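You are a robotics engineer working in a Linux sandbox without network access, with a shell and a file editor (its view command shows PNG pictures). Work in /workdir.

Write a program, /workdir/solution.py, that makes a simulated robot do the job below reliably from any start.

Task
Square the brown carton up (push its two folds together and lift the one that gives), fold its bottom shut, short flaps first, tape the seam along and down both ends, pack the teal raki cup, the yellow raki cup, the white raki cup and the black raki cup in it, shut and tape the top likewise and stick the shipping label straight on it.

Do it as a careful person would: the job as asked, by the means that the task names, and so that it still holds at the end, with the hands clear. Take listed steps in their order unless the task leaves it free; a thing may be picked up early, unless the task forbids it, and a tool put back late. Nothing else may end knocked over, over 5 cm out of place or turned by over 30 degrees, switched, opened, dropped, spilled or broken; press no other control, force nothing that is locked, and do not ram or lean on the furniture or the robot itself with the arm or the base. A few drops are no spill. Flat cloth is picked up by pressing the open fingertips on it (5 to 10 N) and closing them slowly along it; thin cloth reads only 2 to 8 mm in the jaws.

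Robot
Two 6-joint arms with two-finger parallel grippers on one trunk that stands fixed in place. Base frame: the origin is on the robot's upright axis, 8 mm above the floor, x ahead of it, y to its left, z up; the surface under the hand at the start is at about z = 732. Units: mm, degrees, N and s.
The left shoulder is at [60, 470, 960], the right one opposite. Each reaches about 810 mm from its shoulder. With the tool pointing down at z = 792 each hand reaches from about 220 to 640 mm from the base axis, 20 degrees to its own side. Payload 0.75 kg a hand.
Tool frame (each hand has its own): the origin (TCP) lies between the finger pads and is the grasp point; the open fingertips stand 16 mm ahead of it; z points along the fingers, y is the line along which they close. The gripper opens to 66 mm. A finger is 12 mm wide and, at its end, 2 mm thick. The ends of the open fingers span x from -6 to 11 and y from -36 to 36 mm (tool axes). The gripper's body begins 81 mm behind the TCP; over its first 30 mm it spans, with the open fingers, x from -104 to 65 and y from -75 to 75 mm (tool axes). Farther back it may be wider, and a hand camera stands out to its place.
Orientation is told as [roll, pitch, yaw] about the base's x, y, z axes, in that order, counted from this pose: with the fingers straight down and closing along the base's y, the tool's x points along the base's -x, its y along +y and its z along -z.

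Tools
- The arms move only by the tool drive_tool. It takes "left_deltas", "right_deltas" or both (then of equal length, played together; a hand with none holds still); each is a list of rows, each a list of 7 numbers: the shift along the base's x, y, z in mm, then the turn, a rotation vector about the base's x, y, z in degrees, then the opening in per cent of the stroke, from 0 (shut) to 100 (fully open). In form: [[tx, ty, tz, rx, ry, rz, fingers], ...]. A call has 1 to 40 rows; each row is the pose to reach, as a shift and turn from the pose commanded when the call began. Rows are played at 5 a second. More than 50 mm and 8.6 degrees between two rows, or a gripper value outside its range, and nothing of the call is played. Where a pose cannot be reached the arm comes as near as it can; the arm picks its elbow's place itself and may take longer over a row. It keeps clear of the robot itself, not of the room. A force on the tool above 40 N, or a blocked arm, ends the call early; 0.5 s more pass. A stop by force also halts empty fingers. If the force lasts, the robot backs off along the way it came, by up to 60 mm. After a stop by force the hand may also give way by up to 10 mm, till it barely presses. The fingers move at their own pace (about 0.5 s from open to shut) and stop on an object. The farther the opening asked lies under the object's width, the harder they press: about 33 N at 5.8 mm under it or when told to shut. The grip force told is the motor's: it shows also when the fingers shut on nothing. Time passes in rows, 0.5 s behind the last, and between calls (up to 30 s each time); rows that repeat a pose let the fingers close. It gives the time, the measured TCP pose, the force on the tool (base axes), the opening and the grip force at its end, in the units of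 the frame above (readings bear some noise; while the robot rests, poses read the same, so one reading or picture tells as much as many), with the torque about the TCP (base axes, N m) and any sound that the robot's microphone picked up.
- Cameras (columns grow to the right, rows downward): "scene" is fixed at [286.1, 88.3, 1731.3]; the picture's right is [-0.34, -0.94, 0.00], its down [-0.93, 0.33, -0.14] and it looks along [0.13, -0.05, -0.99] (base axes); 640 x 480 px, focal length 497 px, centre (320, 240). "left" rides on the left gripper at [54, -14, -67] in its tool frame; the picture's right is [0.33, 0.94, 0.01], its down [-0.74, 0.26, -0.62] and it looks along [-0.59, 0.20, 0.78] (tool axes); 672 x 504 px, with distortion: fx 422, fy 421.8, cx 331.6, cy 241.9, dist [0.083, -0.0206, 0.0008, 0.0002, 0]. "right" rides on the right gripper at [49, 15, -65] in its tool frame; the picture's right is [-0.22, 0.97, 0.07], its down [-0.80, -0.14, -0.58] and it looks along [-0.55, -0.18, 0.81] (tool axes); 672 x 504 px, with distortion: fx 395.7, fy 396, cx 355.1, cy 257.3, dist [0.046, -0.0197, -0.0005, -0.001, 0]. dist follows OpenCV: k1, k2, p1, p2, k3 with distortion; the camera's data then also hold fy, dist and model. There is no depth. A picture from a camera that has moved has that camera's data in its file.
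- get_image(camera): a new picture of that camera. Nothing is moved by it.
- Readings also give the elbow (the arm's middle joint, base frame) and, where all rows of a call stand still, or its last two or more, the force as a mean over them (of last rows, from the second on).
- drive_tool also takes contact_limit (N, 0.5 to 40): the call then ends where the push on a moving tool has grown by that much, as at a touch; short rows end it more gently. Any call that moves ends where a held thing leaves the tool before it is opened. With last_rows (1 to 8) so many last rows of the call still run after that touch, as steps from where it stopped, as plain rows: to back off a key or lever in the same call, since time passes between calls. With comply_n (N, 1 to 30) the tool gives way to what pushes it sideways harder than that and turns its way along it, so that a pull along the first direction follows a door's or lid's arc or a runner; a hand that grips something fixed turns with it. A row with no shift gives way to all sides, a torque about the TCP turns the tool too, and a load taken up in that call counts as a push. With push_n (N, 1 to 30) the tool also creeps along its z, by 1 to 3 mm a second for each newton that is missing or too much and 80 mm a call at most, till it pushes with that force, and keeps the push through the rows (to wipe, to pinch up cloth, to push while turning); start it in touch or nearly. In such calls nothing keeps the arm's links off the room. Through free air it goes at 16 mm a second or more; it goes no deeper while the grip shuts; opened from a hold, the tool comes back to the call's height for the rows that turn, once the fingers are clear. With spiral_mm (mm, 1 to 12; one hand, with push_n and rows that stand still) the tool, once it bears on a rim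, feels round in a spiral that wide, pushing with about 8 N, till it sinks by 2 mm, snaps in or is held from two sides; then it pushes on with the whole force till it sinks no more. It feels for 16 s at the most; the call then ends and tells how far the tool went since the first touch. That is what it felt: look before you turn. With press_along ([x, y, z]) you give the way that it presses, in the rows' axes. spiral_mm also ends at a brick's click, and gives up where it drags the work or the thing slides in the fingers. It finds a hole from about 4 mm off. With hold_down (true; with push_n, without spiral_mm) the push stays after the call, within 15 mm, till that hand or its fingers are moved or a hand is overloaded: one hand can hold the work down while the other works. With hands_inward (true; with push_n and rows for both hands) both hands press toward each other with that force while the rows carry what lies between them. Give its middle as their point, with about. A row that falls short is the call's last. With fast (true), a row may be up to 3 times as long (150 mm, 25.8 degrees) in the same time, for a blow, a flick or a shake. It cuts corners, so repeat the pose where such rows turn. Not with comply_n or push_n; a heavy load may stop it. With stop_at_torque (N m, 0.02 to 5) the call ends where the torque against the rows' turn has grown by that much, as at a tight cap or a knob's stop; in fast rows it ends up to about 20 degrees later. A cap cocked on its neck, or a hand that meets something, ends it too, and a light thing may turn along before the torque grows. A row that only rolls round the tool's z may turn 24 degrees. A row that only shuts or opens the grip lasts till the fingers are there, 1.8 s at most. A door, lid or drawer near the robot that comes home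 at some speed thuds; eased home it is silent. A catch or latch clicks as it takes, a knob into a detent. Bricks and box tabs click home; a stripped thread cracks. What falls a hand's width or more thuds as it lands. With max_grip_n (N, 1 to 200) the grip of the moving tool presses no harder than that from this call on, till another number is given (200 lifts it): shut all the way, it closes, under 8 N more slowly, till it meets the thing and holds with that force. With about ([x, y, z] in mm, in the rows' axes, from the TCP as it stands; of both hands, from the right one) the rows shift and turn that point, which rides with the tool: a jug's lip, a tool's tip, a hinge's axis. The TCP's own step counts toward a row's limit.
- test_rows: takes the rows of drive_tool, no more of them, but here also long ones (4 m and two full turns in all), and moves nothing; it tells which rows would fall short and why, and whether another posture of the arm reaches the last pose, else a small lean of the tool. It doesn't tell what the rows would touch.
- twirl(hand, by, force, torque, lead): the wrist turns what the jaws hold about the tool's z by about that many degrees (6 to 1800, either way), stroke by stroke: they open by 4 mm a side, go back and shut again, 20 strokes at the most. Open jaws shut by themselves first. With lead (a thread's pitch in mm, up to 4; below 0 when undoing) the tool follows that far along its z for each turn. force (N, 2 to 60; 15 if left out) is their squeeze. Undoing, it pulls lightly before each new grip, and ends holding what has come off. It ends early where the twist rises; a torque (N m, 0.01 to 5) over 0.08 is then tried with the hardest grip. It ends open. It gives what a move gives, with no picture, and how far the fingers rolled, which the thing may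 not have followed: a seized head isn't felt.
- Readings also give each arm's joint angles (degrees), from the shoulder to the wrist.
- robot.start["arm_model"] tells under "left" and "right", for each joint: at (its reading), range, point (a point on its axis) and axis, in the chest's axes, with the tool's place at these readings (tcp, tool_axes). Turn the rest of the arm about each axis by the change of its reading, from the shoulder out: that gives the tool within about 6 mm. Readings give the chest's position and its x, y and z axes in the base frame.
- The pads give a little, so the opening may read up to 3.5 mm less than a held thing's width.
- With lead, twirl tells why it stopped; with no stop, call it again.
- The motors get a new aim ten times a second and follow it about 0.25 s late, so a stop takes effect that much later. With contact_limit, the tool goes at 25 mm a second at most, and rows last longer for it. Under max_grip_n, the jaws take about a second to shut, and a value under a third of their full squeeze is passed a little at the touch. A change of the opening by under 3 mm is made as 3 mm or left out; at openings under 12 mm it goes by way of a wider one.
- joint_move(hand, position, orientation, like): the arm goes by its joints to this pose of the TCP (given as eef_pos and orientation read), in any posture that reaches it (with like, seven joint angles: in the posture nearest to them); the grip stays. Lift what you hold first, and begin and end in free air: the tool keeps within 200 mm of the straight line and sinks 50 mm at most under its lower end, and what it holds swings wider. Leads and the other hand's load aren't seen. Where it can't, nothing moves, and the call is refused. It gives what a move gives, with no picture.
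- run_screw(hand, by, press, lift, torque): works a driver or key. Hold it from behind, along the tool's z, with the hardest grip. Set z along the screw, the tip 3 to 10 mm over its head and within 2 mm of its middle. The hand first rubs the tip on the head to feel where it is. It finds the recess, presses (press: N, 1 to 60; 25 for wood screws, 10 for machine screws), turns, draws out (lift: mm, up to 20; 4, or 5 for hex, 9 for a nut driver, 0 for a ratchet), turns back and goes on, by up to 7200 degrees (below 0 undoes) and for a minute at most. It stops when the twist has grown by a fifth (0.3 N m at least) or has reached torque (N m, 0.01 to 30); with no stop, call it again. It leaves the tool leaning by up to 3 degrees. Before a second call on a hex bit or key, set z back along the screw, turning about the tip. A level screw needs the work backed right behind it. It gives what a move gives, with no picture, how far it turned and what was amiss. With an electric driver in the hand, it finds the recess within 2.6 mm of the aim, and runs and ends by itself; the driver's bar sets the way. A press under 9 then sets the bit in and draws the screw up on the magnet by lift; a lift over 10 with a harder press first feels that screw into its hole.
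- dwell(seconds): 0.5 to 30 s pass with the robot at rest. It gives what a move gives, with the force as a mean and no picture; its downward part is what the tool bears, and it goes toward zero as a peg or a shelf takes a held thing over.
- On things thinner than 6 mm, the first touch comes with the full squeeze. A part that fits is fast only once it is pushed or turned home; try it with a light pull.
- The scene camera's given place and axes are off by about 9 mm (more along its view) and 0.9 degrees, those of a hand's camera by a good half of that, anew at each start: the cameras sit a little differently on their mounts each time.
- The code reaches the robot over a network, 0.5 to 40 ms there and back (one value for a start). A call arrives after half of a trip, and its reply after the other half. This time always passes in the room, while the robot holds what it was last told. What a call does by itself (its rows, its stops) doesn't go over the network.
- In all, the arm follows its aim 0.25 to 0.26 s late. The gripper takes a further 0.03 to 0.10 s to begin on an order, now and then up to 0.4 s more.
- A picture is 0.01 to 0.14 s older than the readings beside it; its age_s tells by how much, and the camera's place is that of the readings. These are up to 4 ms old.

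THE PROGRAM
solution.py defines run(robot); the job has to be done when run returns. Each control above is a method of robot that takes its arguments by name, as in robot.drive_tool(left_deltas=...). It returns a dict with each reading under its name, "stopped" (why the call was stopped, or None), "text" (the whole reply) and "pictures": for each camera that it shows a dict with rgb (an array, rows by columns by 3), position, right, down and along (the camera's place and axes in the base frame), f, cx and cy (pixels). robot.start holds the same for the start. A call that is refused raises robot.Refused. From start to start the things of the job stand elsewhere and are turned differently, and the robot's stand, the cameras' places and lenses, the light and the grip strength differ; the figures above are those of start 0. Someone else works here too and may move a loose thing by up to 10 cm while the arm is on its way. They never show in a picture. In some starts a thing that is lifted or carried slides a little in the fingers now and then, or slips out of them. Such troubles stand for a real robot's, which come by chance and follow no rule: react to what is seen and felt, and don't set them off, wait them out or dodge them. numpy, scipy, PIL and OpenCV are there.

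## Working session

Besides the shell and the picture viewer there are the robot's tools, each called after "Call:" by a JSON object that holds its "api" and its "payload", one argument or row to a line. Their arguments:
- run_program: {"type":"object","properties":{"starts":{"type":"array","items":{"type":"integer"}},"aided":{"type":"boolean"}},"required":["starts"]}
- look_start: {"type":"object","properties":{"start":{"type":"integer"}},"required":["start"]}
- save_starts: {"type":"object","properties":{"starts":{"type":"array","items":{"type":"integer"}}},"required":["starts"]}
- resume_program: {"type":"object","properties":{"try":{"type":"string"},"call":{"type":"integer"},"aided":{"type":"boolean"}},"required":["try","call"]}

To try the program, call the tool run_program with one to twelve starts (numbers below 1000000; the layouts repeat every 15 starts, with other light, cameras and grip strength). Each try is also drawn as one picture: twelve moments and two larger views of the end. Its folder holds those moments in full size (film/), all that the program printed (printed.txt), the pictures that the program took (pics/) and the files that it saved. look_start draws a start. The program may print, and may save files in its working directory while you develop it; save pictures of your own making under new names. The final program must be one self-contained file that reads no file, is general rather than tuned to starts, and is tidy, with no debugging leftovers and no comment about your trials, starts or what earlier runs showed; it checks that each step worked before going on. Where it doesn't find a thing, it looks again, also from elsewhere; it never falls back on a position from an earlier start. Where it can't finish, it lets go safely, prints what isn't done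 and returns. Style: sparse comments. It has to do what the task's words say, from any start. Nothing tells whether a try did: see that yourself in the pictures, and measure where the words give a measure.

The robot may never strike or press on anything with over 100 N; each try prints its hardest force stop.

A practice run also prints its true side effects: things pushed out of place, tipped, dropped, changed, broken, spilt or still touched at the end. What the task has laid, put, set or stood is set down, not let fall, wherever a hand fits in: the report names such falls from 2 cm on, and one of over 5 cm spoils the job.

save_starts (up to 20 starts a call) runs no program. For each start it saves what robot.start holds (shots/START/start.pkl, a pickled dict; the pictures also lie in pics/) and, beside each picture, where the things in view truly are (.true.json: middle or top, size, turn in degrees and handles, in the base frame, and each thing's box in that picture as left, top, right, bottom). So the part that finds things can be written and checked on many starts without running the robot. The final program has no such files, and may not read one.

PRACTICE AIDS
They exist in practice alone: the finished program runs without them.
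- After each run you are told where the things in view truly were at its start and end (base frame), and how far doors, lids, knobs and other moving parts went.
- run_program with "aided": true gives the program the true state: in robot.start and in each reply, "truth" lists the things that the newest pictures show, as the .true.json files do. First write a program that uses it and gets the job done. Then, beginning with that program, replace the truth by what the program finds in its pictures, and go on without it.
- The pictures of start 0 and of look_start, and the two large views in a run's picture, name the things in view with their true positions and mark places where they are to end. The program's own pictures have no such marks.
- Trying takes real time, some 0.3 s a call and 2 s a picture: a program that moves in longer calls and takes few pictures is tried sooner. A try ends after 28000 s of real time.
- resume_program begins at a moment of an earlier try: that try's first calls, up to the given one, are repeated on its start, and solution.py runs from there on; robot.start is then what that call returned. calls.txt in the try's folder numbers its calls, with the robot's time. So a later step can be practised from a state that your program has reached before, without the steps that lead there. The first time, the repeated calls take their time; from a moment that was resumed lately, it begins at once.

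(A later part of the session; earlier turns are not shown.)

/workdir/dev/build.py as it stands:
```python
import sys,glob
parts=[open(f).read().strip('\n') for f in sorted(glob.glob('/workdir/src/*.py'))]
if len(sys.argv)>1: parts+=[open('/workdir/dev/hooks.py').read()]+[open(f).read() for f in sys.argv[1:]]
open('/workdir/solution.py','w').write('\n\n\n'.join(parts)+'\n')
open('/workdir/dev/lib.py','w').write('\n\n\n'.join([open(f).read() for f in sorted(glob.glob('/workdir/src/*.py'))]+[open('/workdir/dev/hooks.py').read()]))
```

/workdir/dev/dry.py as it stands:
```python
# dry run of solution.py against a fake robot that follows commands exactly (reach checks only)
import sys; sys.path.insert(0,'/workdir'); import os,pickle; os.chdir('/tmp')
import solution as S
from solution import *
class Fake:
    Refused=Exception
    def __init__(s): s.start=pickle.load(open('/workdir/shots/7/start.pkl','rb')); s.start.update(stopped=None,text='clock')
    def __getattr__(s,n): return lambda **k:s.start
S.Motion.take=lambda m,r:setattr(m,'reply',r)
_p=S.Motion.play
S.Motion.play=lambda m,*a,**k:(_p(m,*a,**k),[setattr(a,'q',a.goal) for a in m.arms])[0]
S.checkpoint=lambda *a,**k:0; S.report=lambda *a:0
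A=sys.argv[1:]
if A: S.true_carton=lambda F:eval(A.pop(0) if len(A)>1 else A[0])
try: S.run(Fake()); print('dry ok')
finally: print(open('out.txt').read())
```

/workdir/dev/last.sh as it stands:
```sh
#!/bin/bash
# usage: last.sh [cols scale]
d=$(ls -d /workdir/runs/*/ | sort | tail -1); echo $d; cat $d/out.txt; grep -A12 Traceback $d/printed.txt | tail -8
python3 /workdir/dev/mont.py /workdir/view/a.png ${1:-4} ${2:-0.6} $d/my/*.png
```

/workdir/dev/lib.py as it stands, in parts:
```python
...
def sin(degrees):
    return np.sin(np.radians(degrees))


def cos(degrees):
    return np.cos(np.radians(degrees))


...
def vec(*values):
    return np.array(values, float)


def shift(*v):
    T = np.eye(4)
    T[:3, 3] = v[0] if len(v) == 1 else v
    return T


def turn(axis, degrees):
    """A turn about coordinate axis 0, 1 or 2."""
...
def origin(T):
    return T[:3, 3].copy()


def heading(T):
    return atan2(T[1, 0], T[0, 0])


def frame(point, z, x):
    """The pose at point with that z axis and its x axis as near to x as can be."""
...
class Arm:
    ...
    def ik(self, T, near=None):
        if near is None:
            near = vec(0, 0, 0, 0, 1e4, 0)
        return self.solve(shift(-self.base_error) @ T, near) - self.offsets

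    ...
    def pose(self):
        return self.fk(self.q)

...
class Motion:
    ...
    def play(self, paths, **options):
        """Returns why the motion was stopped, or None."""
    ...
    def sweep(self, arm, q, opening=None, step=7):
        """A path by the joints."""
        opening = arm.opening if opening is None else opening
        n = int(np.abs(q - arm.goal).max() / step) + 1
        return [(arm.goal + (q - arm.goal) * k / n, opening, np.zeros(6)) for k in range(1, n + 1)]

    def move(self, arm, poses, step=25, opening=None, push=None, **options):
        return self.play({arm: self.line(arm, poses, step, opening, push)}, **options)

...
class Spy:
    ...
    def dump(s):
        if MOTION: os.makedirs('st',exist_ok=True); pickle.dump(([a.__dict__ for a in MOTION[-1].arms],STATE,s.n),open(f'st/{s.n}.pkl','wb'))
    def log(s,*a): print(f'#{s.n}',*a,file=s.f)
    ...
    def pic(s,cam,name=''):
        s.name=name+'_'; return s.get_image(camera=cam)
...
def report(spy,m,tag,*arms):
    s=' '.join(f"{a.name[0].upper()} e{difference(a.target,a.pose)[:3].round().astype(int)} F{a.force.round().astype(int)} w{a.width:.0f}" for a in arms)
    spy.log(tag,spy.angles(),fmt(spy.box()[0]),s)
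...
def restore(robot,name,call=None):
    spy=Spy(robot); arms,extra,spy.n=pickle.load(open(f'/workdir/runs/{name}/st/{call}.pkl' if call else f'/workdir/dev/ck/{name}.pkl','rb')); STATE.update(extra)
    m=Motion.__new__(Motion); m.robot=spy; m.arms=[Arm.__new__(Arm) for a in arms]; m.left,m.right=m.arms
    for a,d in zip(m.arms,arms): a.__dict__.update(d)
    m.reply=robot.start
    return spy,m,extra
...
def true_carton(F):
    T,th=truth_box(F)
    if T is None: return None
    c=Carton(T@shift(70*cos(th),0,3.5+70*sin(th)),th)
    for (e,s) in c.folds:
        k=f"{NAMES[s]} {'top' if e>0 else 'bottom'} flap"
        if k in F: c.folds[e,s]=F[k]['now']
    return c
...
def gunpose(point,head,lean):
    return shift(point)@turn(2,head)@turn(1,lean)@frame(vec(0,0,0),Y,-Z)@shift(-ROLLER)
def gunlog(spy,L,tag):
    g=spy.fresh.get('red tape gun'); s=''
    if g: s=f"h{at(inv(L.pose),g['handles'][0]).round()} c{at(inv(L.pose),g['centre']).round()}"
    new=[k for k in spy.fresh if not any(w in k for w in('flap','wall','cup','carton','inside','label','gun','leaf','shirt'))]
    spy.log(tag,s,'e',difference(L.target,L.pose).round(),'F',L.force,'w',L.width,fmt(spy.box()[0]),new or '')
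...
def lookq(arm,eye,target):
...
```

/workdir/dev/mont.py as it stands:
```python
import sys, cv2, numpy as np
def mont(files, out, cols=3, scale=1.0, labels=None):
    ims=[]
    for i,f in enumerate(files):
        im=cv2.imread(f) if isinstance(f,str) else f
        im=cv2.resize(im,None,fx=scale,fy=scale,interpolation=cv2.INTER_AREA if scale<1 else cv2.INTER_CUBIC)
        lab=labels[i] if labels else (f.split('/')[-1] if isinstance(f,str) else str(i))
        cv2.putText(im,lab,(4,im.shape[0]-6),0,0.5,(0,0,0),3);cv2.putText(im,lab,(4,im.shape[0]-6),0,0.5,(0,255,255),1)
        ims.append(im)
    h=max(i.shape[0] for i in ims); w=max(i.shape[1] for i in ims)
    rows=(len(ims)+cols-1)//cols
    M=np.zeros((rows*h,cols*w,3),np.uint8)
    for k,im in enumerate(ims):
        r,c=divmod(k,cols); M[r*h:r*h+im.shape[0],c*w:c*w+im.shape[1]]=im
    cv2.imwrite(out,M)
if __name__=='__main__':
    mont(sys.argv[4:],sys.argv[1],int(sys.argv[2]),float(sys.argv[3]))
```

Call:
{"api": "resume_program", "payload": {
  "try": "039_start7",
  "call": 108,
  "aided": true
}}

```text
start 7: the program ran to its end; ended at 277 s after 20 calls; force stops 0; side effects: pk carton back bottom is still touched; pk carton front bottom is still touched; picture: runs/040_start7/film.png
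truly, at the start (base frame, mm): brown carton middle [472.0, 71.0, 751.0], turned -90.0 degrees; teal raki cup middle [374.0, -305.0, 774.0], turned -58.0 degrees; brown carton inside top [432.0, 71.0, 823.0], turned -90.0 degrees; yellow raki cup middle [446.0, -394.0, 774.0], turned 70.0 degrees; white raki cup middle [393.0, -216.0, 774.0], turned 126.0 degrees; black raki cup middle [278.0, -176.0, 774.0], turned 14.0 degrees; shipping label middle [570.0, -307.0, 825.0], turned -116.0 degrees; brown carton left bottom flap middle [394.0, 96.0, 758.0], turned to 0.0 degrees (shut 90.0, open 0.0); brown carton front bottom flap middle [390.0, 70.0, 751.0], turned to 0.0 degrees (shut 90.0, open 0.0); brown carton back bottom flap middle [391.0, -69.0, 760.0], turned to 0.0 degrees (shut 90.0, open 0.0); brown carton left wall middle [472.0, 96.0, 758.0], turned to 2.0 degrees (shut 90.0, open 0.0); brown carton back wall middle [473.0, -69.0, 760.0], turned to 178.0 degrees (shut 90.0, open 0.0); label feeder middle [594.0, -319.0, 787.0], turned -116.0 degrees; brown carton right wall middle [473.0, -94.0, 754.0], turned to 2.0 degrees (shut 90.0, open 0.0); brown carton left top flap middle [549.0, 97.0, 758.0], turned to 0.0 degrees (shut 90.0, open 0.0); brown carton front top flap middle [553.0, 71.0, 751.0], turned to 0.0 degrees (shut 90.0, open 0.0)
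truly, at the end (base frame, mm): brown carton middle [367.0, 140.0, 866.0], turned -130.0 degrees; teal raki cup middle [374.0, -305.0, 774.0], turned -58.0 degrees; brown carton inside top [422.0, 94.0, 906.0], turned -130.0 degrees; yellow raki cup middle [446.0, -394.0, 774.0], turned 70.0 degrees; white raki cup middle [393.0, -216.0, 774.0], turned 126.0 degrees; black raki cup middle [278.0, -176.0, 774.0], turned 14.0 degrees; shipping label middle [570.0, -307.0, 825.0], turned -116.0 degrees; brown carton back bottom flap middle [453.0, 76.0, 912.0], turned to 90.0 degrees (shut 90.0, open 0.0); brown carton front bottom flap middle [394.0, 117.0, 912.0], turned to 90.0 degrees (shut 90.0, open 0.0); brown carton right bottom flap middle [383.0, 51.0, 908.0], turned to 89.7 degrees (shut 90.0, open 0.0); brown carton left bottom flap middle [464.0, 142.0, 908.0], turned to 89.7 degrees (shut 90.0, open 0.0); brown carton back wall middle [481.0, 53.0, 866.0], turned to 87.4 degrees (shut 90.0, open 0.0); brown carton right wall middle [361.0, 22.0, 866.0], turned to 92.6 degrees (shut 90.0, open 0.0); brown carton left wall middle [486.0, 170.0, 866.0], turned to 92.6 degrees (shut 90.0, open 0.0); brown carton right top flap middle [361.0, 23.0, 789.0], turned to 0.0 degrees (shut 90.0, open 0.0); brown carton front top flap middle [367.0, 140.0, 785.0], turned to 0.7 degrees (shut 90.0, open 0.0)
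truly, parts that move: brown carton left bottom flap turns from 90 (shut) to 0 (open) degrees: 0 at the start, 0 to 89.7 on the way, 89.7 at the end; brown carton front bottom flap turns from 90 (shut) to 0 (open) degrees: 0 at the start, 0 to 90 on the way, 90 at the end; brown carton back bottom flap turns from 90 (shut) to 0 (open) degrees: 0 at the start, -0.2 to 90 on the way, 90 at the end; brown carton left wall turns from 90 (shut) to 0 (open) degrees: 2 at the start, 2 to 92.6 on the way, 92.6 at the end; brown carton back wall turns from 90 (shut) to 0 (open) degrees: 178 at the start, 87.4 to 178 on the way, 87.4 at the end; brown carton right wall turns from 90 (shut) to 0 (open) degrees: 2 at the start, 2 to 92.6 on the way, 92.6 at the end; brown carton left top flap turns from 90 (shut) to 0 (open) degrees: 0 at the start, 0 to 0 on the way, -0 at the end; brown carton front top flap turns from 90 (shut) to 0 (open) degrees: 0 at the start, 0 to 1.3 on the way, 0.7 at the end
```

```bash
cd /workdir && dev/last.sh 3 0.7
```

```text
/workdir/runs/040_start7/
#110 Roff wall  90  90  90 bot LRFB  86  86  41  41 top  -0   ?   ?   1 [351 124 866][ -90    0 -136] L e[1 1 1] F[0 0 2] w3
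#111 long50 wall  90  90  90 bot LRFB  87  87  41  49 top  -0   ?   ?   2 [352 124 866][ -90    0 -137] L e[-1 -1  1] F[2 0 1] w3
#111 [  20.8   39.9   76.  -104.4  -78.7   10.1]
#112 long58 wall  90  90  90 bot LRFB  87  87  41  56 top  -0   ?   ?   2 [352 125 866][ -90    0 -137] L e[-1 -1  2] F[ 4 -2  2] w3
#112 [ 20.2  39.5  80.8 -99.  -77.8  -1.6]
#113 long66 wall  90  90  90 bot LRFB  88  88  41  64 top  -0   ?   ?   1 [352 125 866][ -90    0 -137] L e[-1 -1  1] F[1 0 3] w3
#113 [ 19.6  40.1  84.5 -93.6 -78.1 -13.8]
#119 land wall  90  90  90 bot LRFB  87  87  46  50 top  -0   ?   ?   1 [353 126 866][ -90    0 -137] R e[ 1  0 -1] F[0 0 6] w66
#122 Loff wall  90  90  90 bot LRFB  87  87  46  50 top  -0   0   ?   ? [353 126 866][ -90    0 -137] R e[ 1  0 -1] F[0 0 6] w66
#123 press wall  90  90  90 bot LRFB  89  89  75  77 top   ?   0   1   ? [352 126 866][ -90    0 -137] R e[0 4 9] F[-1  0 14] w65
#126 slide wall  93  93  87 bot LRFB  90  90  90  90 top   ?   0   ?   0 [366 141 866][ -90    0 -130] R e[-1  0  2] F[-2 -2  9] w66
#127 [ 47.5  40.4  68.3  53.6  36.9 -63.1]
```

View /workdir/view/a.png

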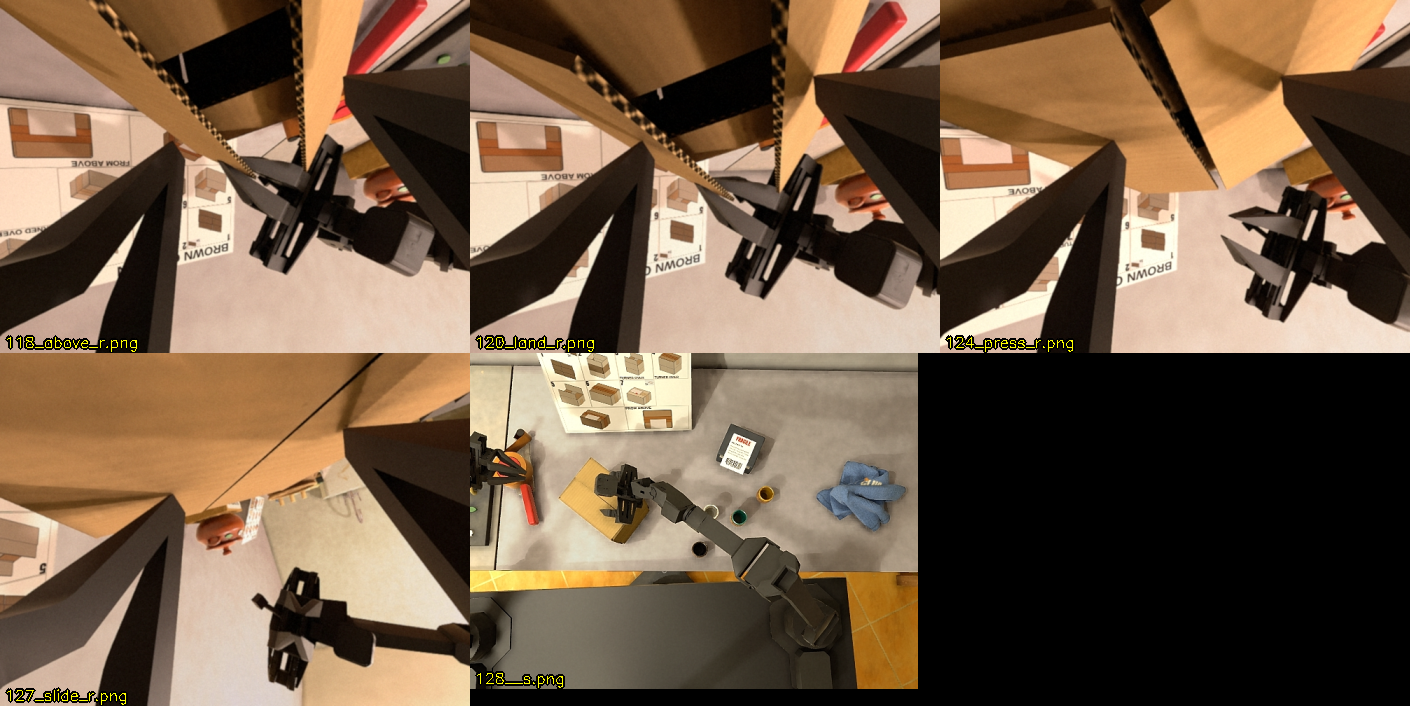

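```bash
cd /workdir && cat exp/tape1.py exp/tape3.py; ls runs/026_start7/my runs/027_start7/my runs/028_start7/my; cat runs/026_start7/out.txt; python3 dev/mont.py view/a.png 3 0.7 runs/026_start7/my/*.png runs/027_start7/my/*.png
```

```text
ROLLER=vec(232,-30,0)
def gunpose(point,head,lean):
    return shift(point)@turn(2,head)@turn(1,lean)@frame(vec(0,0,0),Y,-Z)@shift(-ROLLER)
def run(robot):
    spy=Spy(robot); m=Motion(spy); usecal(m,7); L,R=m.arms
    G=shift(500,289,779)@turn(2,14)@shift(-92.7,-17.6,0)
    def gun(tag):
        g=spy.fresh.get('red tape gun'); s=''
        if g: s=f"h{at(inv(L.pose),g['handles'][0])} c{at(inv(L.pose),g['centre'])} tilt{g['tilt']} z{g['foot_top_z']}"
        spy.log(tag,s,'e',difference(L.target,L.pose),'F',L.force,'w',L.width,fmt(spy.box()[0]))
    grip=frame([50,0,0],[cos(57),0,-sin(57)],X); T=G@grip
    m.play({L:m.sweep(L,L.ik(shift(0,0,70)@T),50)}); m.move(L,T,6); gun('down'); m.grip(L,0); gun('grip')
    for h in (20,60,250):
        m.move(L,shift(0,0,h)@T,4 if h<100 else 15); gun(f'up{h}')
    spy.pic('left','flat')
    grip=frame([50,0,0],[cos(51),0,-sin(51)],X)
    P=lambda s,z,lean:gunpose([470+s*cos(43),50+s*sin(43),z],43,lean)@grip
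    q=L.ik(P(0,850,0),vec(0,0,0,0,50,0)); spy.log(L.q,q)
    m.play({L:m.sweep(L,q,step=5)}); gun('hang'); spy.pic('left','hang')
    m.play({R:m.sweep(R,R.ik(aim([520,-150,950],90,0),vec(0,0,0,0,-60,0)))}); spy.log(R.q); spy.pic('right','hang')
    for lean in (-45,0,45,0):
        m.move(L,P(0,850,lean),10); gun(f'lean{lean}'); spy.log(L.q); spy.pic('right')
    checkpoint(spy,m,'gun')
def run(robot):
    spy=Spy(robot); m=Motion(spy); usecal(m,7); L,R=m.arms
    G=shift(500,289,779)@turn(2,14)@shift(-92.7,-17.6,0)
    for e in ([225,-20,140],[170,-110,100],[230,-120,90],[220,80,100],[270,40,110]):
        try: q=lookq(L,at(G,e),at(G,[222,-20,5]))
        except TypeError: continue
        m.move(L,shift(-20,0,30)@L.target); m.play({L:m.sweep(L,q)}); spy.pic('left')
runs/026_start7/my:
008_flat_l.json
008_flat_l.png
010_hang_l.json
010_hang_l.png
012_hang_r.json
012_hang_r.png
014__r.json
014__r.png
016__r.json
016__r.png
018__r.json
018__r.png
020__r.json
020__r.png

runs/027_start7/my:
025_over_r.json
025_over_r.png
030_touch_r.json
030_touch_r.png
035_s0_r.json
035_s0_r.png
038_s60_r.json
038_s60_r.png
041_l-40_r.json
041_l-40_r.png
043_l-50_r.json
043_l-50_r.png
045_l-60_r.json
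045_l-60_r.png
047_off_r.json
047_off_r.png

runs/028_start7/my:
004__l.json
004__l.png
007__l.json
007__l.png
010__l.json
010__l.png
013__l.json
013__l.png
016__l.json
016__l.png
#3 down h[-41.5   0.9 -27.7] c[ 36.6 -17.5  22.9] tilt0 z[750.0, 808.0] e [-0.6  0.2 -0.7  0.   0.1 -0.2] F [0.4 0.2 0.8] w 49.9 [472  71 750][  0   1 -90]
#4 grip h[-40.1  -0.1 -27.7] c[ 38.1 -17.9  22.9] tilt0 z[750.0, 808.0] e [-0.6  0.2 -1.5 -0.1  0.1  0.1] F [-1.8  0.   1.1] w 21.8 [472  71 750][  0   1 -90]
#5 up20 h[-37.9   0.1 -31.4] c[ 36.6 -18.   25.7] tilt5 z[749.0, 833.0] e [-2.6  2.8 -6.2  0.5  0.7  0.5] F [ 1.9 -2.1 -5.7] w 21.8 [472  71 750][  0   1 -90]
#6 up60 h[-28.1   0.4 -38.6] c[ 32.5 -17.2  33.1] tilt17 z[747.0, 895.0] e [-3.1  3.2 -7.6  0.5  0.9  0.6] F [-0.1  0.2 -6. ] w 21.8 [472  71 750][  0   1 -90]
#7 up250 h[-26.    0.5 -40.3] c[ 30.3 -16.9  34.5] tilt22 z[921.0, 1090.0] e [-2.1  0.9 -9.7  0.3  1.5  0.4] F [ 0.6  0.5 -5.6] w 21.8 [472  71 750][  0   1 -90]
#8 [  37.4    4.3   98.   -25.6   59.5 -117.6] [48.6 15.1 89.3 -1.6 23.1  5.2]
#9 hang h[-25.2  -1.3 -39.6] c[ 30.8 -17.8  34.9] tilt103 z[820.0, 1133.0] e [-1.7  1.4 -9.9  1.2  1.   0.2] F [-1.4  2.6 -4.5] w 21.8 [472  71 750][  0   0 -90]
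#11 [ 11.6  41.4  88.7 -78.4 -79.2  53.5]
#13 lean-45 h[-25.9  -0.1 -39.9] c[ 29.7 -17.4  35. ] tilt99 z[748.0, 1058.0] e [ -1.6   1.7 -10.    0.4   1.2   0.2] F [-1.1  4.2 -3.7] w 21.8 [472  71 750][  0   0 -90]
#13 [ 74.1  33.5  83.3 -71.7  49.8  50.7]
#15 lean0 h[-25.3  -0.8 -40.4] c[ 30.4 -18.3  35.8] tilt103 z[816.0, 1129.0] e [ -0.8   2.  -13.5   1.6   1.   -0.2] F [ 0.3 -0.9 -6.9] w 21.8 [472  71 750][  0   0 -90]
#15 [48.5 15.9 89.8 -1.4 23.6  4.7]
#17 lean45 h[-25.4  -2.  -39.4] c[ 30.5 -18.2  35.5] tilt99 z[814.0, 1126.0] e [-0.9  1.2 -9.5  1.3  0.2 -0.3] F [-3.1  0.9 -4. ] w 21.8 [472  71 750][  0   0 -90]
#17 [ 20.1  28.4  83.2  74.8  49.3 -45.4]
#19 lean0 h[-25.2  -0.7 -39.3] c[ 30.1 -17.6  36.1] tilt103 z[816.0, 1129.0] e [ -2.4   1.1 -13.7   1.2   1.1  -0.2] F [ 0.4  0.1 -4.9] w 21.8 [472  71 750][  0   0 -90]
#19 [48.6 15.8 90.2 -1.2 23.1  4.9]
#20 CHECKPOINT gun
```

View /workdir/view/a.png

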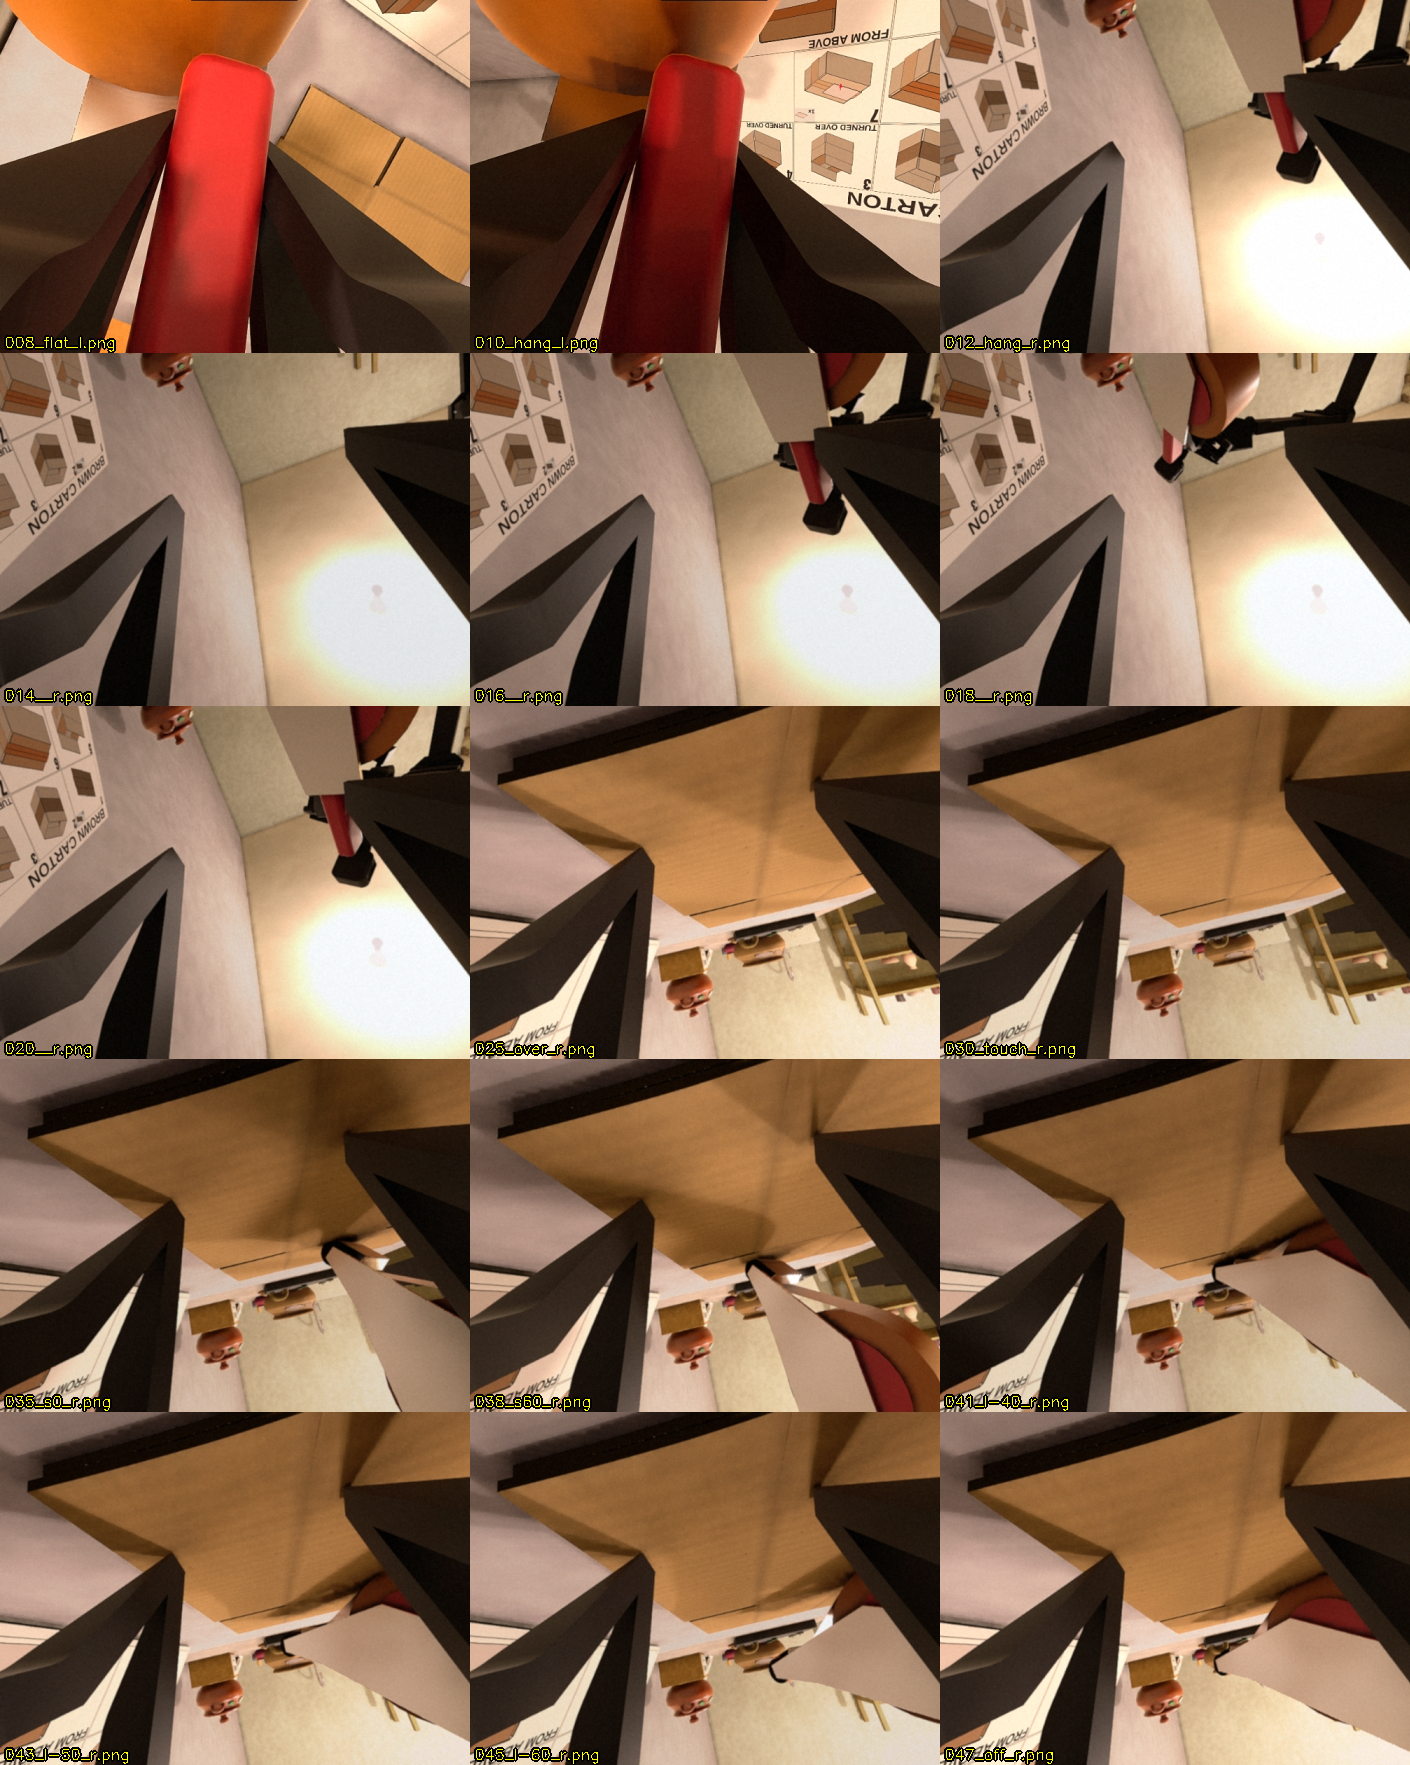

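```bash
cd /workdir && cat > exp/tape4.py <<'E'
def run(robot):
    spy,m,e=restore(robot,'040_start7',128); L,R=m.arms; c=true_carton(spy.fresh); zt=749.7
    G=shift(521,393,779)@turn(2,14)@shift(-92.7,-17.6,0)
    T=G@frame([50,0,0],[cos(57),0,-sin(57)],X)
    m.move(L,shift(0,0,60)@L.target)
    m.play({L:m.sweep(L,L.ik(shift(0,0,200)@T),50)}); m.move(L,shift(0,0,50)@T); m.move(L,T,6); m.grip(L,0,max_grip_n=200); gunlog(spy,L,'grip')
    L.load=(5,vec(40,-15,55)); m.move(L,shift(0,0,60)@T,4); m.move(L,shift(0,0,350)@T,15)
    grip=frame([47,0,0],[cos(32.5),0,-sin(32.5)],X)
    top=origin(c.pose)+47.5*Z; hd=heading(c.pose)+180; d=-c.pose[:3,0]; STATE.update(top=top,hd=hd,d=d)
    P=lambda s,z,lean:gunpose(top+s*d+Z*z,hd,lean)@grip
    q=L.ik(P(200,80,20),vec(0,0,0,0,50,0)); spy.log(L.q,q)
    m.play({L:m.sweep(L,q,step=5)}); m.move(L,P(62,40,30),12); gunlog(spy,L,'over'); spy.log('OVER'); spy.pic('right','over')
    m.move(L,P(62,13,30),3); gunlog(spy,L,'touch')
    m.move(L,P(62,13,30),3,push=[0,0,-10]); gunlog(spy,L,'press'); spy.pic('right','press')
    m.move(L,P(98,13,40),3,push=[0,0,-8]); gunlog(spy,L,'end'); spy.pic('right','end')
    m.move(L,P(130,30,40),3); gunlog(spy,L,'off'); spy.pic('right','off'); spy.dump()
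E
python3 dev/build.py exp/tape4.py && python3 dev/dry.py "Carton(shift(422,94,866.5)@turn(2,-130)@turn(0,-90),90)"
```

```text
dry ok
#133 grip  e [0. 0. 0. 0. 0. 0.] F [ 1.4  0.  -0.1] w 19.5 None 
#135 [  21.3   -3.9   87.2  -16.7   68.6 -142. ] [  8.8  33.   25.   35.   96.9 -13.8]
#137 over  e [0. 0. 0. 0. 0. 0.] F [ 1.4  0.  -0.1] w 19.5 None 
#137 OVER
#139 touch  e [0. 0. 0. 0. 0. 0.] F [ 1.4  0.  -0.1] w 19.5 None 
#140 press  e [0. 0. 0. 0. 0. 0.] F [ 1.4  0.  -0.1] w 19.5 None 
#142 end  e [0. 0. 0. 0. 0. 0.] F [ 1.4  0.  -0.1] w 19.5 None 
#144 off  e [0. 0. 0. 0. 0. 0.] F [ 1.4  0.  -0.1] w 19.5 None 
```

Call:
{"api": "resume_program", "payload": {
  "try": "040_start7",
  "call": 128,
  "aided": true
}}

```text
start 7: the program ran to its end; ended at 318 s after 17 calls; force stops 0; side effects: pk carton back bottom is still touched; pk carton front bottom is still touched; pk gun is still touched; picture: runs/041_start7/film.png
truly, at the start (base frame, mm): brown carton middle [472.0, 71.0, 751.0], turned -90.0 degrees; teal raki cup middle [374.0, -305.0, 774.0], turned -58.0 degrees; brown carton inside top [432.0, 71.0, 823.0], turned -90.0 degrees; yellow raki cup middle [446.0, -394.0, 774.0], turned 70.0 degrees; white raki cup middle [393.0, -216.0, 774.0], turned 126.0 degrees; black raki cup middle [278.0, -176.0, 774.0], turned 14.0 degrees; shipping label middle [570.0, -307.0, 825.0], turned -116.0 degrees; brown carton left bottom flap middle [394.0, 96.0, 758.0], turned to 0.0 degrees (shut 90.0, open 0.0); brown carton front bottom flap middle [390.0, 70.0, 751.0], turned to 0.0 degrees (shut 90.0, open 0.0); brown carton back bottom flap middle [391.0, -69.0, 760.0], turned to 0.0 degrees (shut 90.0, open 0.0); brown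 carton left wall middle [472.0, 96.0, 758.0], turned to 2.0 degrees (shut 90.0, open 0.0); brown carton back wall middle [473.0, -69.0, 760.0], turned to 178.0 degrees (shut 90.0, open 0.0); label feeder middle [594.0, -319.0, 787.0], turned -116.0 degrees; brown carton right wall middle [473.0, -94.0, 754.0], turned to 2.0 degrees (shut 90.0, open 0.0); brown carton left top flap middle [549.0, 97.0, 758.0], turned to 0.0 degrees (shut 90.0, open 0.0); brown carton front top flap middle [553.0, 71.0, 751.0], turned to 0.0 degrees (shut 90.0, open 0.0)
truly, at the end (base frame, mm): brown carton middle [367.0, 140.0, 866.0], turned -130.0 degrees; teal raki cup middle [374.0, -305.0, 774.0], turned -58.0 degrees; brown carton inside top [422.0, 94.0, 906.0], turned -130.0 degrees; yellow raki cup middle [446.0, -394.0, 774.0], turned 70.0 degrees; white raki cup middle [393.0, -216.0, 774.0], turned 126.0 degrees; black raki cup middle [278.0, -176.0, 774.0], turned 14.0 degrees; shipping label middle [570.0, -307.0, 825.0], turned -116.0 degrees; brown carton back bottom flap middle [454.0, 75.0, 912.0], turned to 90.3 degrees (shut 90.0, open 0.0); brown carton front bottom flap middle [394.0, 117.0, 912.0], turned to 90.3 degrees (shut 90.0, open 0.0); brown carton right bottom flap middle [383.0, 51.0, 908.0], turned to 90.0 degrees (shut 90.0, open 0.0); red tape gun middle [536.0, 237.0, 1080.0], turned -136.0 degrees; brown carton left bottom flap middle [465.0, 142.0, 908.0], turned to 90.0 degrees (shut 90.0, open 0.0); brown carton back wall middle [481.0, 52.0, 866.0], turned to 87.4 degrees (shut 90.0, open 0.0); brown carton right wall middle [361.0, 22.0, 866.0], turned to 92.6 degrees (shut 90.0, open 0.0); brown carton left wall middle [486.0, 170.0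, 866.0], turned to 92.6 degrees (shut 90.0, open 0.0); brown carton right top flap middle [361.0, 22.0, 789.0], turned to 0.0 degrees (shut 90.0, open 0.0)
truly, parts that move: brown carton left bottom flap turns from 90 (shut) to 0 (open) degrees: 0 at the start, 0 to 90 on the way, 90 at the end; brown carton front bottom flap turns from 90 (shut) to 0 (open) degrees: 0 at the start, 0 to 90.3 on the way, 90.3 at the end; brown carton back bottom flap turns from 90 (shut) to 0 (open) degrees: 0 at the start, 0 to 90.3 on the way, 90.3 at the end; brown carton left wall turns from 90 (shut) to 0 (open) degrees: 2 at the start, 2 to 92.6 on the way, 92.6 at the end; brown carton back wall turns from 90 (shut) to 0 (open) degrees: 178 at the start, 87.4 to 178 on the way, 87.4 at the end; brown carton right wall turns from 90 (shut) to 0 (open) degrees: 2 at the start, 2 to 92.6 on the way, 92.6 at the end; brown carton left top flap turns from 90 (shut) to 0 (open) degrees: 0 at the start, 0 to 0 on the way, 0 at the end; brown carton front top flap turns from 90 (shut) to 0 (open) degrees: 0 at the start, 0 to 0 on the way, 0 at the end
```

```bash
cd /workdir && dev/last.sh 2 0.9
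```

```text
/workdir/runs/041_start7/
#133 grip h[-41.   1. -28.] c[ 38. -19.  23.] e [-1. -2. -1. -0.  0. -0.] F [ 0.8 -0.7  4. ] w 21.8 [366 141 866][ -90    0 -130] 
#135 [  21.3   -4.1   87.6  -16.4   68.3 -142.2] [  8.5  34.9  21.6  35.4  98.5 -13.4]
#137 over h[-25.  -1. -39.] c[ 30. -18.  37.] e [-1. -1.  2. -0.  0.  0.] F [ 3.6 -1.6 -2.4] w 21.8 [366 141 866][ -90    0 -130] 
#137 OVER
#139 touch h[-25.  -2. -39.] c[ 30. -19.  36.] e [-2. -2.  3. -1. -0. -0.] F [ 3.5 -1.1 -1.5] w 21.8 [366 141 866][ -90    0 -130] 
#140 >> heard: rip
#140 press h[-25.  -1. -39.] c[ 30. -19.  36.] e [-2. -2.  2. -1. -0.  0.] F [2.5 0.  3.9] w 21.8 [366 141 866][ -90    0 -130] 
#142 end h[-25.  -1. -39.] c[ 29. -19.  37.] e [-3. -5. -1. -1.  1. -0.] F [-3.4 -0.6  0. ] w 21.8 [366 141 866][ -90    0 -130] 
#144 off h[-26.  -1. -39.] c[ 29. -18.  37.] e [-1. -1. -1. -0.  0. -0.] F [-4.2 -0.3 -5.1] w 21.8 [366 141 866][ -90    0 -130] 
```

View /workdir/view/a.png

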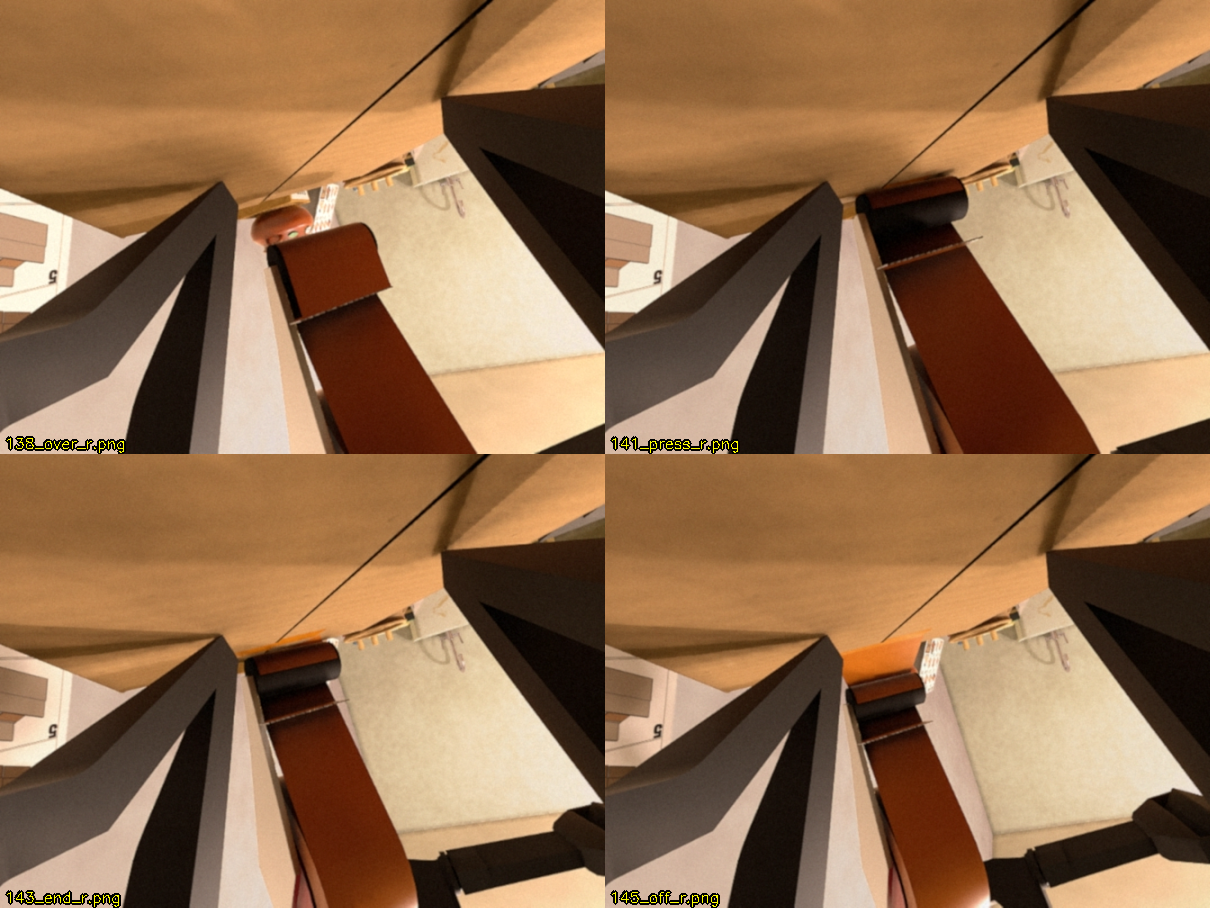

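```bash
cd /workdir && cat > exp/tape5.py <<'E'
def run(robot):
    spy,m,e=restore(robot,'041_start7',143); L,R=m.arms; top,hd,d=e['top'],e['hd'],e['d']
    grip=frame([47,0,0],[cos(32.5),0,-sin(32.5)],X)
    P=lambda s,z,lean:gunpose(top+s*d+Z*z,hd,lean)@grip
    for a,l in ((30,48),(60,54),(90,58)):
        m.move(L,P(98.5+13*sin(a),13*cos(a),l),3,push=-5*(d*sin(a)+Z*cos(a))+4*(d*cos(a)-Z*sin(a))); gunlog(spy,L,f'corner{a}')
    for z in (-15,-30,-50):
        m.move(L,P(111.5,z,60),3,push=-4*d-4*Z); gunlog(spy,L,f'down{z}'); spy.log(L.q)
    for l in (50,40,30,20,10,0):
        m.move(L,P(115+(60-l)*.25,-55,l),4,push=-4*Z); gunlog(spy,L,f'lean{l}')
    m.move(L,P(160,-30,10),4); gunlog(spy,L,'away'); m.move(L,P(180,50,20),6); gunlog(spy,L,'up'); spy.pic('right','up')
    m.move(R,shift(0,0,70)@R.target,5); report(spy,m,'Roff'); spy.pic('right','Roff')
    m.play({R:m.sweep(R,lookq(R,top+[-30,-60,170],top+50*d))}); spy.pic('right','look'); report(spy,m,'look'); spy.pic('scene')
    spy.dump()
E
python3 dev/build.py exp/tape5.py && python3 dev/dry.py "Carton(shift(422,94,866.5)@turn(2,-130)@turn(0,-90),90)" | cut -c1-70
```

```text
dry ok
#144 corner30  e [0. 0. 0. 0. 0. 0.] F [-3.4 -0.6  0. ] w 21.8 None 
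#145 corner60  e [0. 0. 0. 0. 0. 0.] F [-3.4 -0.6  0. ] w 21.8 None 
#146 corner90  e [0. 0. 0. 0. 0. 0.] F [-3.4 -0.6  0. ] w 21.8 None 
#147 down-15  e [0. 0. 0. 0. 0. 0.] F [-3.4 -0.6  0. ] w 21.8 None 
#147 [ -1.6  40.4  58.6  68.1  88.8 -28.4]
#148 down-30  e [0. 0. 0. 0. 0. 0.] F [-3.4 -0.6  0. ] w 21.8 None 
#148 [ -1.6  41.   60.3  68.1  87.8 -30.5]
#149 down-50  e [0. 0. 0. 0. 0. 0.] F [-3.4 -0.6  0. ] w 21.8 None 
#149 [ -1.6  42.1  62.2  68.1  86.5 -33.2]
#150 lean50  e [0. 0. 0. 0. 0. 0.] F [-3.4 -0.6  0. ] w 21.8 None 
#151 lean40  e [0. 0. 0. 0. 0. 0.] F [-3.4 -0.6  0. ] w 21.8 None 
#152 lean30  e [0. 0. 0. 0. 0. 0.] F [-3.4 -0.6  0. ] w 21.8 None 
#153 lean20  e [0. 0. 0. 0. 0. 0.] F [-3.4 -0.6  0. ] w 21.8 None 
#154 lean10  e [0. 0. 0. 0. 0. 0.] F [-3.4 -0.6  0. ] w 21.8 None 
#155 lean0  e [0. 0. 0. 0. 0. 0.] F [-3.4 -0.6  0. ] w 21.8 None 
#156 away  e [0. 0. 0. 0. 0. 0.] F [-3.4 -0.6  0. ] w 21.8 None 
#157 up  e [0. 0. 0. 0. 0. 0.] F [-3.4 -0.6  0. ] w 21.8 None 
```

Call:
{"api": "resume_program", "payload": {
  "try": "041_start7",
  "call": 143,
  "aided": true
}}

```text
start 7: the program ran to its end; ended at 359 s after 20 calls; force stops 0; side effects: pk gun is still touched; picture: runs/042_start7/film.png
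truly, at the start (base frame, mm): brown carton middle [472.0, 71.0, 751.0], turned -90.0 degrees; teal raki cup middle [374.0, -305.0, 774.0], turned -58.0 degrees; brown carton inside top [432.0, 71.0, 823.0], turned -90.0 degrees; yellow raki cup middle [446.0, -394.0, 774.0], turned 70.0 degrees; white raki cup middle [393.0, -216.0, 774.0], turned 126.0 degrees; black raki cup middle [278.0, -176.0, 774.0], turned 14.0 degrees; shipping label middle [570.0, -307.0, 825.0], turned -116.0 degrees; brown carton left bottom flap middle [394.0, 96.0, 758.0], turned to 0.0 degrees (shut 90.0, open 0.0); brown carton front bottom flap middle [390.0, 70.0, 751.0], turned to 0.0 degrees (shut 90.0, open 0.0); brown carton back bottom flap middle [391.0, -69.0, 760.0], turned to 0.0 degrees (shut 90.0, open 0.0); brown carton left wall middle [472.0, 96.0, 758.0], turned to 2.0 degrees (shut 90.0, open 0.0); brown carton back wall middle [473.0, -69.0, 760.0], turned to 178.0 degrees (shut 90.0, open 0.0); label feeder middle [594.0, -319.0, 787.0], turned -116.0 degrees; brown carton right wall middle [473.0, -94.0, 754.0], turned to 2.0 degrees (shut 90.0, open 0.0); brown carton left top flap middle [549.0, 97.0, 758.0], turned to 0.0 degrees (shut 90.0, open 0.0); brown carton front top flap middle [553.0, 71.0, 751.0], turned to 0.0 degrees (shut 90.0, open 0.0)
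truly, at the end (base frame, mm): brown carton middle [368.0, 138.0, 866.0], turned -129.0 degrees; teal raki cup middle [374.0, -305.0, 774.0], turned -58.0 degrees; brown carton inside top [423.0, 93.0, 906.0], turned -129.0 degrees; yellow raki cup middle [446.0, -394.0, 774.0], turned 70.0 degrees; black raki cup middle [278.0, -176.0, 774.0], turned 14.0 degrees; shipping label middle [570.0, -307.0, 825.0], turned -116.0 degrees; red tape gun middle [538.0, 238.0, 1107.0], turned -143.0 degrees; brown carton back bottom flap middle [460.0, 70.0, 933.0], turned to 52.8 degrees (shut 90.0, open 0.0); brown carton front bottom flap middle [390.0, 120.0, 933.0], turned to 52.8 degrees (shut 90.0, open 0.0); brown carton right bottom flap middle [385.0, 48.0, 909.0], turned to 88.6 degrees (shut 90.0, open 0.0); brown carton left bottom flap middle [465.0, 141.0, 909.0], turned to 88.6 degrees (shut 90.0, open 0.0); brown carton back wall middle [482.0, 52.0, 866.0], turned to 87.7 degrees (shut 90.0, open 0.0); brown carton right wall middle [364.0, 20.0, 866.0], turned to 92.3 degrees (shut 90.0, open 0.0); brown carton right top flap middle [364.0, 20.0, 789.0], turned to 0.0 degrees (shut 90.0, open 0.0); brown carton left top flap middle [487.0, 170.0, 789.0], turned to -0.0 degrees (shut 90.0, open 0.0); leaflet middle [780.0, 43.0, 882.0], turned -90.0 degrees
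truly, parts that move: brown carton left bottom flap turns from 90 (shut) to 0 (open) degrees: 0 at the start, 0 to 90 on the way, 88.6 at the end; brown carton front bottom flap turns from 90 (shut) to 0 (open) degrees: 0 at the start, 0 to 90.3 on the way, 52.8 at the end; brown carton back bottom flap turns from 90 (shut) to 0 (open) degrees: 0 at the start, 0 to 90.3 on the way, 52.8 at the end; brown carton left wall turns from 90 (shut) to 0 (open) degrees: 2 at the start, 2 to 2 on the way, 2 at the end; brown carton back wall turns from 90 (shut) to 0 (open) degrees: 178 at the start, 87.4 to 178 on the way, 87.7 at the end; brown carton right wall turns from 90 (shut) to 0 (open) degrees: 2 at the start, 2 to 92.6 on the way, 92.3 at the end; brown carton left top flap turns from 90 (shut) to 0 (open) degrees: 0 at the start, 0 to 0 on the way, -0 at the end; brown carton front top flap turns from 90 (shut) to 0 (open) degrees: 0 at the start, 0 to 0 on the way, 0 at the end
```

```bash
cd /workdir && dev/last.sh 2 0.9
```

```text
/workdir/runs/042_start7/
#144 corner30 h[-26.  -2. -38.] c[ 30. -18.  37.] e [ 1.  6. -9.  1.  1.  0.] F [-4.1 -0.2 -5.2] w 21.8 [367 141 866][ -90    0 -130] 
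#145 corner60 h[-26.  -5. -38.] c[ 30. -17.  38.] e [-3. -4. -9.  1.  0. -1.] F [-3.3  1.  -4.9] w 22.1 [367 141 866][ -90    0 -130] 
#146 corner90 h[-24.  -7. -38.] c[ 31. -15.  40.] e [ -6. -12.  -6.   1.  -0.  -2.] F [-1.9  1.7 -4.2] w 22.7 [367 141 866][ -90    0 -130] ['loop handle']
#147 down-15 h[-25.  -7. -37.] c[ 30. -15.  40.] e [ -5. -11.  -7.   1.   0.  -1.] F [ 0.9  0.8 -3.4] w 22.7 [367 141 866][ -90    0 -130] ['loop handle']
#147 [ -0.3  40.5  59.2  67.3  88.4 -29. ]
#148 down-30 h[-25.  -7. -38.] c[ 31. -15.  39.] e [ -4. -11.  -5.   0.   0.  -2.] F [ 0.9  2.2 -3.1] w 22.7 [367 141 866][ -90    0 -130] ['loop handle']
#148 [ -0.3  41.7  59.8  67.5  88.1 -30.7]
#149 down-50 h[-25.  -7. -37.] c[ 31. -14.  39.] e [ -4. -11.  -5.   1.   0.  -1.] F [ 1.   0.7 -2.5] w 22.7 [367 141 866][ -90    0 -130] ['loop handle']
#149 [ -0.3  42.4  62.3  67.6  86.2 -33.1]
#150 >> heard: snap
#150 lean50 h[-25.  -7. -37.] c[ 30. -15.  40.] e [ 1.  2. -7.  0.  0. -0.] F [ 4.6  0.3 -4.5] w 22.7 [367 141 866][ -90    0 -130] ['loop handle']
#151 lean40 h[-25.  -8. -38.] c[ 30. -15.  39.] e [ 0.  2. -7.  0.  1.  0.] F [ 3.4 -0.5 -4.5] w 22.7 [367 141 866][ -90    0 -130] 
#152 lean30 h[-25.  -7. -38.] c[ 31. -15.  40.] e [ 0.  2. -6.  0.  1. -0.] F [ 3.7 -0.6 -3.4] w 22.7 [367 141 866][ -90    0 -130] 
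#153 lean20 h[-24.  -7. -38.] c[ 31. -15.  38.] e [ 5.  7. -3.  0.  0.  1.] F [ 5.2  1.  -2.1] w 22.7 [367 141 866][ -90    0 -130] 
#154 lean10 h[-25.  -7. -39.] c[ 31. -14.  39.] e [ 8. 12.  4. -0. -1.  2.] F [5.3 1.8 1.4] w 22.7 [366 141 866][ -90    0 -130] 
#155 lean0 h[-25.  -7. -39.] c[ 31. -15.  38.] e [11. 14. 13. -0. -2.  2.] F [3.1 2.9 4.6] w 22.7 [366 141 866][ -90    0 -130] 
#156 away h[-25.  -6. -38.] c[ 30. -16.  38.] e [-1. -2. -0.  0.  0. -0.] F [-2.6  0.9 -5.2] w 22.6 [366 141 866][ -90    0 -130] 
#157 up h[-25.  -7. -38.] c[ 30. -16.  39.] e [-1. -1. -1. -0.  0.  0.] F [-5.4  1.5 -5.9] w 22.6 [366 141 866][ -90    0 -130] 
#159 >> heard: rip
#159 Roff wall  92   ?  88 bot LRFB  89  89  53  53 top   ?   0   ?   ? [367 139 866][ -90    0 -129] 
#162 look wall  92   ?  88 bot LRFB  89  89  53  53 top  -0   0   ?   ? [367 139 866][ -90    0 -129] 
```

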